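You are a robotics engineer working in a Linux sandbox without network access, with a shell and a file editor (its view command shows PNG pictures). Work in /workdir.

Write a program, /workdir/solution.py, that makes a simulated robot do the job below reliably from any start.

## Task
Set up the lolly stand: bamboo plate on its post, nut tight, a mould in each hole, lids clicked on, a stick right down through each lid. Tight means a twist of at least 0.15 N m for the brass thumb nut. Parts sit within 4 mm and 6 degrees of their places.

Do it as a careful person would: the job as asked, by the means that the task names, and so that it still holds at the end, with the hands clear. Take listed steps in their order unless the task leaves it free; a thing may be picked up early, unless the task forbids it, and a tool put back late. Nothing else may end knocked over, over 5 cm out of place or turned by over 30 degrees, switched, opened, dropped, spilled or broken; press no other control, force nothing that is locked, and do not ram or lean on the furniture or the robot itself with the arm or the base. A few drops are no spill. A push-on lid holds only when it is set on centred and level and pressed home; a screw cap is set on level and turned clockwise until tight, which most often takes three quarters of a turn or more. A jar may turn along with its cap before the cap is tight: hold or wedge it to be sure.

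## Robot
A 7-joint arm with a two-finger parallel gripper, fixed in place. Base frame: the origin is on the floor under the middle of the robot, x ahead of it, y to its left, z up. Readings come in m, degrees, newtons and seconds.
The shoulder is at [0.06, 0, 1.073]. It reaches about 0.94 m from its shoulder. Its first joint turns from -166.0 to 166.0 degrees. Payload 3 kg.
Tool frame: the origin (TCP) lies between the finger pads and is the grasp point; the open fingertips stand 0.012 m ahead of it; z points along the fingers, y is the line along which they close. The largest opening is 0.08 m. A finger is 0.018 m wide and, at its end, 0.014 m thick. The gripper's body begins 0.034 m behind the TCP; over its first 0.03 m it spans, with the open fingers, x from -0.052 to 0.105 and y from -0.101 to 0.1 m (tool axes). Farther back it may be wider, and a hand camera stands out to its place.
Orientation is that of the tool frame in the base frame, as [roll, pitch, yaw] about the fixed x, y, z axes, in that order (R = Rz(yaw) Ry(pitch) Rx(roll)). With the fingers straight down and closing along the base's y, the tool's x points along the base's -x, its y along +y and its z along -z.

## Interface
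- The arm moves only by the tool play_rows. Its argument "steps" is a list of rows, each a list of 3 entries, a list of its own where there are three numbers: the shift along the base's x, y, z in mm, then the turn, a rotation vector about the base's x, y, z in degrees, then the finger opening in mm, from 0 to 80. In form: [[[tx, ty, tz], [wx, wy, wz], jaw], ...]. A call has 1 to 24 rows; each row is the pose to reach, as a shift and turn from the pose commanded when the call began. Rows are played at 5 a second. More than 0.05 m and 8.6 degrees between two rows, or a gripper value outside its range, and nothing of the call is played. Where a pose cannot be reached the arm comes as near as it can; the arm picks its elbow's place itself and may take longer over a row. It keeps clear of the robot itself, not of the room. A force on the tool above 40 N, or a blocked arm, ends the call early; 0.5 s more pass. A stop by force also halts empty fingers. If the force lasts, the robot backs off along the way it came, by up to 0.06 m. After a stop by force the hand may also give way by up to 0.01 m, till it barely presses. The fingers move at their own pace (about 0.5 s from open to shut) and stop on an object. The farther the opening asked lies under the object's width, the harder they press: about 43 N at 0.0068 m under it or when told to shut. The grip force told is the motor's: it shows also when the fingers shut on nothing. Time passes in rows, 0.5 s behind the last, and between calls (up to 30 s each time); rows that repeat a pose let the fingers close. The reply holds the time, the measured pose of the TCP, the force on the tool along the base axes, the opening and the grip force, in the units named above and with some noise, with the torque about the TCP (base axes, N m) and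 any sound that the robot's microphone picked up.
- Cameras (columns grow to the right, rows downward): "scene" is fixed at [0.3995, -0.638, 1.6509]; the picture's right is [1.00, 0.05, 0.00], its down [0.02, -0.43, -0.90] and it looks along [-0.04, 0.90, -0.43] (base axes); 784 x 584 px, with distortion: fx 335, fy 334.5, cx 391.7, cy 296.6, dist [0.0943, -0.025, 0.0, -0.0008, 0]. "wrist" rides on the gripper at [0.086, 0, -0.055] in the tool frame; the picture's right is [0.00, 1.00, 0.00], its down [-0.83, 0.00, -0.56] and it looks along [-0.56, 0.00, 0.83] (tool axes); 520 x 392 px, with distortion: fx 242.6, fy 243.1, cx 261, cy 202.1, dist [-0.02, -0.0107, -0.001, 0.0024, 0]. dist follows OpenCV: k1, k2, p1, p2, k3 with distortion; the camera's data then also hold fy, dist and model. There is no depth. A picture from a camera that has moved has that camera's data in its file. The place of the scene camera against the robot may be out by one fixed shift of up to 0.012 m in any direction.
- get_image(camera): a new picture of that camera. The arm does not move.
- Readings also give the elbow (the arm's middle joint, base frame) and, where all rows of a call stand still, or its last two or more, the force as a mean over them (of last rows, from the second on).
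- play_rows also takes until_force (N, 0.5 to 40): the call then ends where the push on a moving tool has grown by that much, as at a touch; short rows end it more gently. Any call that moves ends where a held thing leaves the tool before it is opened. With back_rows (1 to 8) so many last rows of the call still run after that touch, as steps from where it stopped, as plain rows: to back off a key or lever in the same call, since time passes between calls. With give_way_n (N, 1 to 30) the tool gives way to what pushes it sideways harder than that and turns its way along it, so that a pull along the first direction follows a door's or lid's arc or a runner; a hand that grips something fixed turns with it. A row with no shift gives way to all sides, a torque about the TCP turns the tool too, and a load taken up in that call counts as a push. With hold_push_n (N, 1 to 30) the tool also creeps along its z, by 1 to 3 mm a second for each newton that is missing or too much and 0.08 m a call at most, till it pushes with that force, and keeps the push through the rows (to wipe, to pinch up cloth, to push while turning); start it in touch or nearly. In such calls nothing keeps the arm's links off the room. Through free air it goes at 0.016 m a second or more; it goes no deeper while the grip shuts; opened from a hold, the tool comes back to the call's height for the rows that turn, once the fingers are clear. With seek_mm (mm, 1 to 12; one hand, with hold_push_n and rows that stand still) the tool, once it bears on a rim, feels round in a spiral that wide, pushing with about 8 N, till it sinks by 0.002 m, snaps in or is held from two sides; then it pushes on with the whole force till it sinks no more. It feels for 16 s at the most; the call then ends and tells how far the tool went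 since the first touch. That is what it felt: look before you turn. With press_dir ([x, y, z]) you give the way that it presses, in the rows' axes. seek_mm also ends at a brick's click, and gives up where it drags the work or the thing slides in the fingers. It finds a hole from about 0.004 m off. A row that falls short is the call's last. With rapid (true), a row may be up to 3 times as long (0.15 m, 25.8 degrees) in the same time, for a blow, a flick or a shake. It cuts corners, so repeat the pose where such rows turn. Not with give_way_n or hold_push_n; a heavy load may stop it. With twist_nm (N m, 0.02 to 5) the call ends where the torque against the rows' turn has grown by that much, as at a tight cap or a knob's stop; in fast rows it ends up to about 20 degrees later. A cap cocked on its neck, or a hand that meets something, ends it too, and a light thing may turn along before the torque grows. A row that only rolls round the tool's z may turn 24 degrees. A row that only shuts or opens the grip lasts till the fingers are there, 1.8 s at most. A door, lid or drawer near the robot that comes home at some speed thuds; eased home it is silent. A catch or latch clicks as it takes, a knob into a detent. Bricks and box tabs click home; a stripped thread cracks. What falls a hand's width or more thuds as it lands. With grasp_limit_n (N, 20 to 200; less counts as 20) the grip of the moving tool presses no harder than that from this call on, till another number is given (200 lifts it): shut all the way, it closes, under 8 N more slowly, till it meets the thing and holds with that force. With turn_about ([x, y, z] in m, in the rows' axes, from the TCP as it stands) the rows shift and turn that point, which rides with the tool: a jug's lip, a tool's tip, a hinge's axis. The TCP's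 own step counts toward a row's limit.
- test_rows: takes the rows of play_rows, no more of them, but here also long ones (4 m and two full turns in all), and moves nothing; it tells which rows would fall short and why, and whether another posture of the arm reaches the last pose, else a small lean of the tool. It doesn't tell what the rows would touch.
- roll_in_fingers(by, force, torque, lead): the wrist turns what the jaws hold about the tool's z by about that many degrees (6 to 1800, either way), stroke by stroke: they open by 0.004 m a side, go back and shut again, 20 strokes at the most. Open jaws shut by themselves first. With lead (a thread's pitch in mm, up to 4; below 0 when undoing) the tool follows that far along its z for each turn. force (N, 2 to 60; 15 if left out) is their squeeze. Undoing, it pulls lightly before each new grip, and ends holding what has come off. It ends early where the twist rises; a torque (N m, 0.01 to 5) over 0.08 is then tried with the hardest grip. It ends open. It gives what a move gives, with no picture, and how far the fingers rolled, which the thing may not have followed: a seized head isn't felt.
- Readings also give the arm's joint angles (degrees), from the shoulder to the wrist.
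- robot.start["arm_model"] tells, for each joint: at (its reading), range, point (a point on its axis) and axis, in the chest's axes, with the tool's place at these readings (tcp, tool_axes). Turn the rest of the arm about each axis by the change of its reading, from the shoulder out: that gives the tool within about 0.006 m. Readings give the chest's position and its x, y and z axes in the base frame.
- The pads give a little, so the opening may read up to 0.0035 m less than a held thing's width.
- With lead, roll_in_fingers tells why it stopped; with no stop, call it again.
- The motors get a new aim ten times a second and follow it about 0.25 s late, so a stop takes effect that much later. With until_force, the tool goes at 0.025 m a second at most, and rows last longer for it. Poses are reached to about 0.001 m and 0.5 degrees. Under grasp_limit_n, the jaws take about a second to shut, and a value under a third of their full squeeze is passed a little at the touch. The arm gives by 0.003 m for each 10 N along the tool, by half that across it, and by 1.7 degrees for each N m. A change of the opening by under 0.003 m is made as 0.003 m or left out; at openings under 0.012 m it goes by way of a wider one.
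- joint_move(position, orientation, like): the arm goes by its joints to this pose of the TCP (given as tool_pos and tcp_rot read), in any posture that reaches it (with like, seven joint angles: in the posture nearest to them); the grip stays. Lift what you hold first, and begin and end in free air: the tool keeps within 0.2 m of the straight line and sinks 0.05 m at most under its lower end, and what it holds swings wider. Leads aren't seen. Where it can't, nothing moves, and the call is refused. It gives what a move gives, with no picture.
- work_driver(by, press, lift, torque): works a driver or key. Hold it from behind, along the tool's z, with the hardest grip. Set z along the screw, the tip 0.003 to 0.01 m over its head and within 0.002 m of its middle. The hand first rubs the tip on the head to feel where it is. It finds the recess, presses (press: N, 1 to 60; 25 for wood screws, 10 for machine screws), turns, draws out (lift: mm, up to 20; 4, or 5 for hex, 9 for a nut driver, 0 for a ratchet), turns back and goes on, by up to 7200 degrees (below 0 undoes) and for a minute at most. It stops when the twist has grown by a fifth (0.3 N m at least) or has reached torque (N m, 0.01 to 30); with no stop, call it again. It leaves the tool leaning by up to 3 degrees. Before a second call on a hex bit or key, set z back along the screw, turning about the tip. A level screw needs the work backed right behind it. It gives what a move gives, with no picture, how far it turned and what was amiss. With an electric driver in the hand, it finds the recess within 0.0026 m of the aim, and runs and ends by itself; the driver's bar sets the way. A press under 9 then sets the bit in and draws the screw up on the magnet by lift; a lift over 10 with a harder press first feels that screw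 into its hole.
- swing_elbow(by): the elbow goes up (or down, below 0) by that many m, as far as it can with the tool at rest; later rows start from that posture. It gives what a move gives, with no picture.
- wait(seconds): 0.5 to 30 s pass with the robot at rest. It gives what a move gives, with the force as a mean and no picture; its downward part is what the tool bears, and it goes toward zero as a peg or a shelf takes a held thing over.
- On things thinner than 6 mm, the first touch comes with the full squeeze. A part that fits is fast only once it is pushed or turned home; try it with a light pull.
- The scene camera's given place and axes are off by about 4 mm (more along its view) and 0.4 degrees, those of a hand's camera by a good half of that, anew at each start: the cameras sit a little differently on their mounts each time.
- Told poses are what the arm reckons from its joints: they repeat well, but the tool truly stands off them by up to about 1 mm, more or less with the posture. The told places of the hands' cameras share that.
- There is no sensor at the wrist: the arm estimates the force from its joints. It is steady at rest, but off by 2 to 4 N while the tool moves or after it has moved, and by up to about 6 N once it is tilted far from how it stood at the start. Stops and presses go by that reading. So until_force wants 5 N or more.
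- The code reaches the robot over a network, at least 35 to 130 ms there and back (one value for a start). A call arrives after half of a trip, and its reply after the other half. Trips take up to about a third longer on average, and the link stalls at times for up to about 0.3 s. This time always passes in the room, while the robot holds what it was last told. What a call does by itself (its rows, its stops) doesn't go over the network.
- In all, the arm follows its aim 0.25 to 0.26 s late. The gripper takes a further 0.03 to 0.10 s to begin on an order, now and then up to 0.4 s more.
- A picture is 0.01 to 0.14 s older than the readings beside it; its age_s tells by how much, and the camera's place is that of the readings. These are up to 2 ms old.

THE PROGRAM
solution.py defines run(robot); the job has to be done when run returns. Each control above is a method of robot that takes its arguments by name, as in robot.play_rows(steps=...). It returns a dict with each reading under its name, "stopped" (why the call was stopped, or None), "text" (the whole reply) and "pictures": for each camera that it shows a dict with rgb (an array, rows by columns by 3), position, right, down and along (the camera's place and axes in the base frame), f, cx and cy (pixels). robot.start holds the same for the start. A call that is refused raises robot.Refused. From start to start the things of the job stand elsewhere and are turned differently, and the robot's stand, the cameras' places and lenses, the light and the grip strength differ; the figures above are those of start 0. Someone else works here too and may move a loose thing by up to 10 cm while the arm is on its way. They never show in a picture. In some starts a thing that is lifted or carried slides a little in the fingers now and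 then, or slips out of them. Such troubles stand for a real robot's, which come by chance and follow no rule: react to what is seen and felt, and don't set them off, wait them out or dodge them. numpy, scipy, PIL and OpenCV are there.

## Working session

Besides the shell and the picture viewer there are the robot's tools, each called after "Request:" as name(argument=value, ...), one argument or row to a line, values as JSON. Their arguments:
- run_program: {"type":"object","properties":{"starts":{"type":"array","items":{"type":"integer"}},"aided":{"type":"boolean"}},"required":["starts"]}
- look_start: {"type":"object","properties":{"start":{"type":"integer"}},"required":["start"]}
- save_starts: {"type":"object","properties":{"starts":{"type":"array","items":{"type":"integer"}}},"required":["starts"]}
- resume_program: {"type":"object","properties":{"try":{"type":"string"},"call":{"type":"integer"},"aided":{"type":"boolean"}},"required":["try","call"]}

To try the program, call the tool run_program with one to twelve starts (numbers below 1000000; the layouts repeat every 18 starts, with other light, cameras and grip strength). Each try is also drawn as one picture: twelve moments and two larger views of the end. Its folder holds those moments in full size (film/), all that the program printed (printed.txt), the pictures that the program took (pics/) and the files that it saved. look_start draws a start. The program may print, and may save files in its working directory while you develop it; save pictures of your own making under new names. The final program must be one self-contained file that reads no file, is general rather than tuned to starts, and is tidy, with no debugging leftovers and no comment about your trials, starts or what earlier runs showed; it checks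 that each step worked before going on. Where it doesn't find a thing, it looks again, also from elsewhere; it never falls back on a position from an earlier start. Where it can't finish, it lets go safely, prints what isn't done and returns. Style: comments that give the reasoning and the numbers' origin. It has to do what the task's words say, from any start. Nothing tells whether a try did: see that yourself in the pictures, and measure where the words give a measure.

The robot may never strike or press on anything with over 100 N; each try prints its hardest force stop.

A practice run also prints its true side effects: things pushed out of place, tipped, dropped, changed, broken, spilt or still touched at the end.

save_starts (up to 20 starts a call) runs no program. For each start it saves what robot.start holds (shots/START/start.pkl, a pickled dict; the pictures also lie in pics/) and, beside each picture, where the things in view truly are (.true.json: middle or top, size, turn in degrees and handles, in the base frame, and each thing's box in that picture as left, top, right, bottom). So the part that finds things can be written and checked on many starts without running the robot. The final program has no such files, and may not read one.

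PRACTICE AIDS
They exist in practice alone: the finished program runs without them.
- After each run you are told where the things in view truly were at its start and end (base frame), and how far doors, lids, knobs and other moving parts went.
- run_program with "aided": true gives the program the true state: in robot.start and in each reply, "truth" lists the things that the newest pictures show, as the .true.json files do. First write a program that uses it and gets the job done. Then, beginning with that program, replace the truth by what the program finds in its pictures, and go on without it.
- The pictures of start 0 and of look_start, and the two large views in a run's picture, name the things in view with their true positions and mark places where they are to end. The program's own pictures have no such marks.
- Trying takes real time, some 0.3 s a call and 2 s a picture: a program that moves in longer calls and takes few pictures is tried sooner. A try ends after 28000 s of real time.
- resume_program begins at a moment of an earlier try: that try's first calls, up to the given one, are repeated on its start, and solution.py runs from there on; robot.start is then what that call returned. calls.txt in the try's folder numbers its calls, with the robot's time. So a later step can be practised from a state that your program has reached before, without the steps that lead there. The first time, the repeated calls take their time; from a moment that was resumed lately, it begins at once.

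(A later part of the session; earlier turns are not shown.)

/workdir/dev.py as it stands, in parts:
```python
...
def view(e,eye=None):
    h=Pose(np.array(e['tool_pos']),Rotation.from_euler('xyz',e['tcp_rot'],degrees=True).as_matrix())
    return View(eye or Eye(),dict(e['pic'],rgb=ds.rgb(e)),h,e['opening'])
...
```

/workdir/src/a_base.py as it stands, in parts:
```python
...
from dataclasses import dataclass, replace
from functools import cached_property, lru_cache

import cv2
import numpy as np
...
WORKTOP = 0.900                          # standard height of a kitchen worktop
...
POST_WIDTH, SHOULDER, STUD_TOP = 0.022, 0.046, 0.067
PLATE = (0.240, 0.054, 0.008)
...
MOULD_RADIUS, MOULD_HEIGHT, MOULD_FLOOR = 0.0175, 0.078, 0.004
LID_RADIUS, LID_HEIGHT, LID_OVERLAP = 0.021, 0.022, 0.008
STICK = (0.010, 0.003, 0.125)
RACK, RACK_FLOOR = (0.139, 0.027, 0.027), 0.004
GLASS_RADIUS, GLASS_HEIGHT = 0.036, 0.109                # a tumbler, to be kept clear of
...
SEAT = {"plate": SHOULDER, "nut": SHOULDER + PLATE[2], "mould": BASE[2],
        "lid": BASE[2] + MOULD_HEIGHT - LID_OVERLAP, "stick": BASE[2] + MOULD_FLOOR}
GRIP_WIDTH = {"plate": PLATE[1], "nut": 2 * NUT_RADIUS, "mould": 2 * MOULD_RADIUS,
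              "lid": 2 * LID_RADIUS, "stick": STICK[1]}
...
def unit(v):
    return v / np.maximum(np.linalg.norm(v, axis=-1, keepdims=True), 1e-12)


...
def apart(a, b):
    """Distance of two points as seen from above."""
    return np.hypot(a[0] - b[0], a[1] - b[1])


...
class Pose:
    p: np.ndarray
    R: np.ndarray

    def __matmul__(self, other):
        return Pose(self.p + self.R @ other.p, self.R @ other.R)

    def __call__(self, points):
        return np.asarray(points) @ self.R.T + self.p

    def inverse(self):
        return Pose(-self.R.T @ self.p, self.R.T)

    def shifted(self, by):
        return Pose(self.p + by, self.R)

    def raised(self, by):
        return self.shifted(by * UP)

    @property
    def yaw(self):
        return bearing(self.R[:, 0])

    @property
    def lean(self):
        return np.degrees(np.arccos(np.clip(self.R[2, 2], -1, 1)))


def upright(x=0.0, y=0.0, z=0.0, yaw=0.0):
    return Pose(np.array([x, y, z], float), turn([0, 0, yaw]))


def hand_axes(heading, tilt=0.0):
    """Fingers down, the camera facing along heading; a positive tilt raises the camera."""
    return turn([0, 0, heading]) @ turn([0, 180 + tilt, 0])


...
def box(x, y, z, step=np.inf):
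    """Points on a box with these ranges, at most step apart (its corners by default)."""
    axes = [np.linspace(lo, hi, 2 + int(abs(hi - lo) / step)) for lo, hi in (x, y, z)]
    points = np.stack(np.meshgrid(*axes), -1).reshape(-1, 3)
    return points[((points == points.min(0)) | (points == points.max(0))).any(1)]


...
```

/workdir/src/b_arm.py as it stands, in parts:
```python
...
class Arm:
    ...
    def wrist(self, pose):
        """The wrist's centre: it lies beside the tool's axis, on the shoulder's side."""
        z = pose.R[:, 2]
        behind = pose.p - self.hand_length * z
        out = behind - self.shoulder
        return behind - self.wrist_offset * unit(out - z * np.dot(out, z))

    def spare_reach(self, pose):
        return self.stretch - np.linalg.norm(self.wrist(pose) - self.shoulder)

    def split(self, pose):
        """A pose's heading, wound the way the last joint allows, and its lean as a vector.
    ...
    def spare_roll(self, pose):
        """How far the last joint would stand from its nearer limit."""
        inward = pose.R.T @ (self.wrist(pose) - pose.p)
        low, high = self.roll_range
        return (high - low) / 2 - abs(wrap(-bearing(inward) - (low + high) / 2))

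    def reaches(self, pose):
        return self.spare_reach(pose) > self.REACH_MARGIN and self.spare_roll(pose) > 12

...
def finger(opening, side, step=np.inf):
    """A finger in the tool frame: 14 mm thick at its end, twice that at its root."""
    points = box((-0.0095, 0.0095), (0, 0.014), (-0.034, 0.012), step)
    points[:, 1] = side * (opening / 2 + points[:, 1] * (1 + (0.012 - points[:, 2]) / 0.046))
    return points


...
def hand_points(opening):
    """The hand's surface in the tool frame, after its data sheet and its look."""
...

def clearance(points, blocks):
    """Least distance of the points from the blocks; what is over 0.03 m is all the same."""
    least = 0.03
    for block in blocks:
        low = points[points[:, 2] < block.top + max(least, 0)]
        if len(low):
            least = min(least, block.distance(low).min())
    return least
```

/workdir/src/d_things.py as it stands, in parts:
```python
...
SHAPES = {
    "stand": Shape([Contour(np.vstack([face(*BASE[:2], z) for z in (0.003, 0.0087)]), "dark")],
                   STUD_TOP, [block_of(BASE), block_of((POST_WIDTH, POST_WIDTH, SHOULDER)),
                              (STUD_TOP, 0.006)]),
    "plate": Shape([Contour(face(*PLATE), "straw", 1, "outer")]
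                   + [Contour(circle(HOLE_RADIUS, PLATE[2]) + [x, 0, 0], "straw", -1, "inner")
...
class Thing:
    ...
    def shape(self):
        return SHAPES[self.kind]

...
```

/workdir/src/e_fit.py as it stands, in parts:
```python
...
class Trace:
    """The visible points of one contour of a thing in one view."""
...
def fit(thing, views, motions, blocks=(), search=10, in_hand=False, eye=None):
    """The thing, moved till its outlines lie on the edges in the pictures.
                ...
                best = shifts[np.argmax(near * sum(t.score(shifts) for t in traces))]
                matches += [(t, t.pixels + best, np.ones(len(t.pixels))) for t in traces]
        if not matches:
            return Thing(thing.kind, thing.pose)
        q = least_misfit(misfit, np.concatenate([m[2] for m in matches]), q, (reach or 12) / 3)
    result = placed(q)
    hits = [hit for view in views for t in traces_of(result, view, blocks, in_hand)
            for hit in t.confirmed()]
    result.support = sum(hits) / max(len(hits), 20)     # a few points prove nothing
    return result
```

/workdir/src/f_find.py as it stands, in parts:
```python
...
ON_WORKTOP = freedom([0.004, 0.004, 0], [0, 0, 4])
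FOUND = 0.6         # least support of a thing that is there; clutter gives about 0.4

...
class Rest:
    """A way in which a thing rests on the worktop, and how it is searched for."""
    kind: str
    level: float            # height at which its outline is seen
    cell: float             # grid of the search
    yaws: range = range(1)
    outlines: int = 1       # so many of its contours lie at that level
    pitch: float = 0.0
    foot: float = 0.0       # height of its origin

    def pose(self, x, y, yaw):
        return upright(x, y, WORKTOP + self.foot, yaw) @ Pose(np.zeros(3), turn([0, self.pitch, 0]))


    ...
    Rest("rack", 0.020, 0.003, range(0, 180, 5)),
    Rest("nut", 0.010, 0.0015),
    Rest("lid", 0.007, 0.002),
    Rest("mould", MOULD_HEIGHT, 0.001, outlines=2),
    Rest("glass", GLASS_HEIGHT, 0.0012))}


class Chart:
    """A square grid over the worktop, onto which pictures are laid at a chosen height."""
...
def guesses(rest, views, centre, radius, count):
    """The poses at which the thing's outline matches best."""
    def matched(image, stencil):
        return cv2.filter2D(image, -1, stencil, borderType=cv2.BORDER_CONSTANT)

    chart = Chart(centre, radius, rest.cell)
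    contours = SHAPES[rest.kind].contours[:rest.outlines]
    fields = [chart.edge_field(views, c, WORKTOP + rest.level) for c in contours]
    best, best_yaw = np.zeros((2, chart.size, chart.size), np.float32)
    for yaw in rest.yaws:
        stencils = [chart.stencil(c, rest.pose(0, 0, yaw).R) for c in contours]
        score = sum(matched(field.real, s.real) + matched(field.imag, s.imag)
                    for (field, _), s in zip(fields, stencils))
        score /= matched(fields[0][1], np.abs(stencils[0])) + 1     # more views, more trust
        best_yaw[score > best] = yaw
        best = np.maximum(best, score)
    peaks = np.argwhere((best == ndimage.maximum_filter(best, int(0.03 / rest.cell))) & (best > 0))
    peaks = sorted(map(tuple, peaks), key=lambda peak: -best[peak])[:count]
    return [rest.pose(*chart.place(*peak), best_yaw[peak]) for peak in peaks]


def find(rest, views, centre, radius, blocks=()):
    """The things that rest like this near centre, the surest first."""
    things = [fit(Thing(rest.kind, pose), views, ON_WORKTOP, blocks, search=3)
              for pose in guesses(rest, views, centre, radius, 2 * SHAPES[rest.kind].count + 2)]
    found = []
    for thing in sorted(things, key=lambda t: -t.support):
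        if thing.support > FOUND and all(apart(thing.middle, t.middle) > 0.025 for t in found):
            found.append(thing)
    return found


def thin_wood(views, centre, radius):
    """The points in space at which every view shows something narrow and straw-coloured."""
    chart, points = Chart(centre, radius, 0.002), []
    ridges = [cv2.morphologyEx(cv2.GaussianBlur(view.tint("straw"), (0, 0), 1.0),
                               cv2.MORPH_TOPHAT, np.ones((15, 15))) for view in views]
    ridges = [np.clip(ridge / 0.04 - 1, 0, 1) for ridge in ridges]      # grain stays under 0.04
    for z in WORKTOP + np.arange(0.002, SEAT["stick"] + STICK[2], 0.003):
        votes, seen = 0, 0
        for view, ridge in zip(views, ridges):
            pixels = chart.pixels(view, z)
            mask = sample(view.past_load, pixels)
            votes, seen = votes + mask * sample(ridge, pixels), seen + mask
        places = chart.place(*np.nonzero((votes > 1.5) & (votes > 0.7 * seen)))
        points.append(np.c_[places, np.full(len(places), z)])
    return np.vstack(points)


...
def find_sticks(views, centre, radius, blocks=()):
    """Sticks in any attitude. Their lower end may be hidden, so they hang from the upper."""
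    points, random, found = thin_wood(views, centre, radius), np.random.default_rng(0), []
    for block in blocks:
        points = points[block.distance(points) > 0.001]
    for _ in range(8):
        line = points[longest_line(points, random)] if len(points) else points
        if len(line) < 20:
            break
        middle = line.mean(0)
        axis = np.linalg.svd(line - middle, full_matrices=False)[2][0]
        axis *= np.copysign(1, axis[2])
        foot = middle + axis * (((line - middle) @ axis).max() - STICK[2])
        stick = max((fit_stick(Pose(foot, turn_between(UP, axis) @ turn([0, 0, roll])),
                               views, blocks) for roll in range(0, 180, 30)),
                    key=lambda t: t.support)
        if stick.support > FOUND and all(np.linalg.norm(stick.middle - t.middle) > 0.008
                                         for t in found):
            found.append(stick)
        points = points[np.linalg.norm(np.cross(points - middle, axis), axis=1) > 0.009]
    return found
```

```bash
cd /workdir && python - <<'E'
p='src/e_fit.py'; s=open(p).read()
s=s.replace("result.support = sum(hits) / max(len(hits), 20)     # a few points prove nothing","result.support = sum(hits) / (len(hits) + 10)       # a few points prove nothing")
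open(p,'w').write(s)

p='src/a_base.py'; s=open(p).read()
s=s.replace("RACK, RACK_FLOOR = (0.139, 0.027, 0.027), 0.004","RACK, RACK_FLOOR, RACK_SLOTS = (0.139, 0.027, 0.027), 0.004, (-0.054, -0.018, 0.018, 0.054)")
open(p,'w').write(s)

p='src/f_find.py'; s=open(p).read()
s=s.replace("FOUND = 0.6         # least support of a thing that is there; clutter gives about 0.4","FOUND = 0.5         # least support of a thing that is there: half of its outline")
s=s.replace('''    foot: float = 0.0       # height of its origin
''','''    foot: float = 0.0       # height of its origin
    tint: str = ""          # one that stands out from clutter better than that of its outline
''')
s=s.replace('Rest("nut", 0.010, 0.0015)','Rest("nut", 0.010, 0.0015, tint="straw")')
s=s.replace('''    Rest("glass", GLASS_HEIGHT, 0.0012))}
''','''    Rest("glass", GLASS_HEIGHT, 0.0012))}
FALLEN = [Rest("mould", MOULD_RADIUS, 0.002, range(0, 360, 10), pitch=90, foot=MOULD_RADIUS)]
ON_POST = Rest("plate", SEAT["nut"], 0.003, range(0, 180, 3), foot=SHOULDER)
''')
s=s.replace('''    contours = SHAPES[rest.kind].contours[:rest.outlines]
''','''    contours = [replace(c, tint=rest.tint or c.tint)
                for c in SHAPES[rest.kind].contours[:rest.outlines]]
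''')
a=s.index('def find(rest'); b=s.index('def thin_wood')
s=s[:a]+'''def slot_found(lid, views):
    """The lid, turned about its axis till its slot lies on the one in the pictures."""
    def score(turned):
        traces = [Trace(view, turned, slot, (), view.past_load) for view in views]
        return sum(trace.score(shifts).max() for trace in traces if len(trace.points))

    slot, shifts = lid.shape.contours[-1], np.mgrid[-1:2, -1:2].reshape(2, -1).T
    return max((replace(lid, pose=lid.pose @ upright(yaw=yaw)) for yaw in range(-90, 90, 10)),
               key=score)


def find(rest, views, centre, radius, blocks=()):
    """All that looks like a thing that rests in this way near centre."""
    things = [fit(Thing(rest.kind, pose), views, ON_WORKTOP, blocks, search=3)
              for pose in guesses(rest, views, centre, radius, 2 * SHAPES[rest.kind].count + 4)]
    return [slot_found(t, views) if t.kind == "lid" else t for t in things if t.support > FOUND]


def surest(things, count=1):
    """So many of the things, the best supported first, and none of them twice."""
    kept = []
    for thing in sorted(things, key=lambda t: -t.support):
        room = max(0.008, 0.7 * GRIP_WIDTH.get(thing.kind, 0.1))
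        if all(np.linalg.norm(thing.middle - other.middle) > room for other in kept):
            kept.append(thing)
    return kept[:count]


'''+s[b:]
s=s.replace('''        if stick.support > FOUND and all(np.linalg.norm(stick.middle - t.middle) > 0.008
                                         for t in found):
''','''        if stick.support > FOUND:
''')
open(p,'w').write(s)
E
cat > src/g_plan.py <<'E'


# ---------------------------------------------------------------------------- planning
JAW_PLAY = 0.012            # the open fingers pass a part by 6 mm on each side
TIP_GAP = 0.0018            # the fingertips keep this far over the worktop
# How far a part sinks, from where its foot passes the top of what takes it, to its seat.
DEPTH = {"plate": STUD_TOP - SEAT["plate"], "nut": STUD_TOP - SEAT["nut"],
         "mould": SEAT["nut"] - SEAT["mould"], "lid": LID_OVERLAP,
         "stick": SEAT["lid"] + LID_HEIGHT - SEAT["stick"]}


@dataclass(eq=False)
class Grasp:
    hand: Pose              # in the frame of the part
    width: float
    cost: float = 0.0


def grasps(thing):
    """The ways to hold a part; the fingers always close square to its axis."""
    headings, tilts = range(0, 360, 10), range(-20, 41, 10)
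    places = [(0, 0, {"nut": 0.011, "lid": 0.010, "mould": MOULD_HEIGHT - 0.009,
                      "stick": STICK[2] - 0.008}.get(thing.kind))]
    if thing.kind == "plate":
        places = [(x, 0, PLATE[2]) for x in np.linspace(-0.06, 0.06, 9)]
    if thing.kind in ("plate", "stick") or thing.fallen:
        headings = (0, 180)
    if thing.fallen:
        tilts = range(-90, 91, 10)
    for place, heading, tilt in product(places, headings, tilts):
        hand = thing.pose @ Pose(np.array(place), hand_axes(heading, tilt))
        width = GRIP_WIDTH[thing.kind]
        tips = hand(np.vstack([finger(width + JAW_PLAY, side) for side in (1, -1)]))
        hand = hand.raised(max(0, WORKTOP + TIP_GAP - tips[:, 2].min()))
        # A tilted finger holds a low part by one corner only, so there tilt costs more.
        cost = abs(tilt) / (15 if thing.shape.height > 0.05 else 6) + abs(place[0]) / 0.03
        if hand.R[2, 2] < -0.5:
            yield Grasp(thing.pose.inverse() @ hand, width, cost)


def strain(arm, hand, jaw, lift, blocks):
    """What it costs to bring the hand straight down by lift to this pose; inf if it can't be."""
    if not (arm.reaches(hand) and arm.reaches(hand.raised(lift))):
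        return np.inf
    points = np.vstack([hand(hand_points(jaw)), arm.wrist(hand) + WRIST_POINTS])
    gap = clearance(points, [block for block in blocks if apart(block.pose.p, hand.p) < 0.35])
    if gap < 0.001 or points[:, 2].min() < WORKTOP:
        return np.inf
    return ((max(0, 0.014 - gap) / 0.004) ** 2
            + (max(0, 0.040 - arm.spare_reach(hand.raised(lift + 0.04))) / 0.015) ** 2
            + max(0, 35 - arm.spare_roll(hand)) / 15)


def best_target(arm, grasp, targets, lift, blocks, start):
    """Of the (cost, pose) pairs that a part may be put at, the easiest for a hand from start."""
    best = np.inf, None
    swings = [(cost + abs(arm.split(pose @ grasp.hand)[0] - arm.split(start)[0]) / 300, pose)
              for cost, pose in targets]
    for cost, pose in sorted(swings, key=lambda pair: pair[0]):
        if cost < best[0]:
            cost += strain(arm, pose @ grasp.hand, grasp.width + JAW_PLAY, lift, blocks)
            best = min(best, (cost, pose), key=lambda pair: pair[0])
    return best


def best_grasp(arm, thing, targets, lift, blocks, target_blocks, failed):
    """The cost and grasp by which the thing gets to one of the targets most easily."""
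    picks, best = [], (np.inf, None)
    for grasp in grasps(thing):
        hand = thing.pose @ grasp.hand
        repeats = sum(np.linalg.norm(hand.p - q.p) < 0.01 and np.trace(hand.R @ q.R.T) > 2.9
                      for q in failed)
        picks.append((grasp.cost + 5 * repeats
                      + abs(arm.split(hand)[0] - arm.split(arm.aim)[0]) / 300
                      + strain(arm, hand, grasp.width + JAW_PLAY, 0.05, blocks), grasp))
    for cost, grasp in sorted(picks, key=lambda pair: pair[0]):
        if cost >= best[0] - 0.5:       # nothing much better can follow
            break
        cost += best_target(arm, grasp, targets, lift, target_blocks, thing.pose @ grasp.hand)[0]
        best = min(best, (cost, grasp), key=lambda pair: pair[0])
    return best
E
python - <<'E'
p='/workdir/src/a_base.py'; s=open(p).read()
s=s.replace("from functools import cached_property, lru_cache\n","from functools import cached_property, lru_cache\nfrom itertools import product\n")
open(p,'w').write(s)
p='/workdir/src/b_arm.py'; s=open(p).read()
s=s.replace('''def clearance(points''','''WRIST_POINTS = 0.07 * unit(box((-1, 1), (-1, 1), (-1, 1), 0.6))     # a ball round its centre


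def clearance(points''')
open(p,'w').write(s)
p='/workdir/src/d_things.py'; s=open(p).read()
s=s.replace('''    @property
    def blocks(self):
        if self.pose.lean < 4:
''','''    @property
    def fallen(self):
        return self.pose.lean > 6

    @property
    def blocks(self):
        if not self.fallen:
''')
open(p,'w').write(s)
E
for f in src/[a-g]_*.py; do echo $f $(head -c 3 $f | od -c | head -1) $(tail -c 3 $f | od -c | head -1); done
```

```text
src/a_base.py 0000000 " " " 0000000 \n \n \n
src/b_arm.py 0000000 # - 0000000 \n \n \n
src/c_view.py 0000000 # - 0000000 ] ) \n
src/d_things.py 0000000 # - 0000000 e ] \n
src/e_fit.py 0000000 # - 0000000 l t \n
src/f_find.py 0000000 # - 0000000 n d \n
src/g_plan.py 0000000 \n \n # 0000000 s t \n
```

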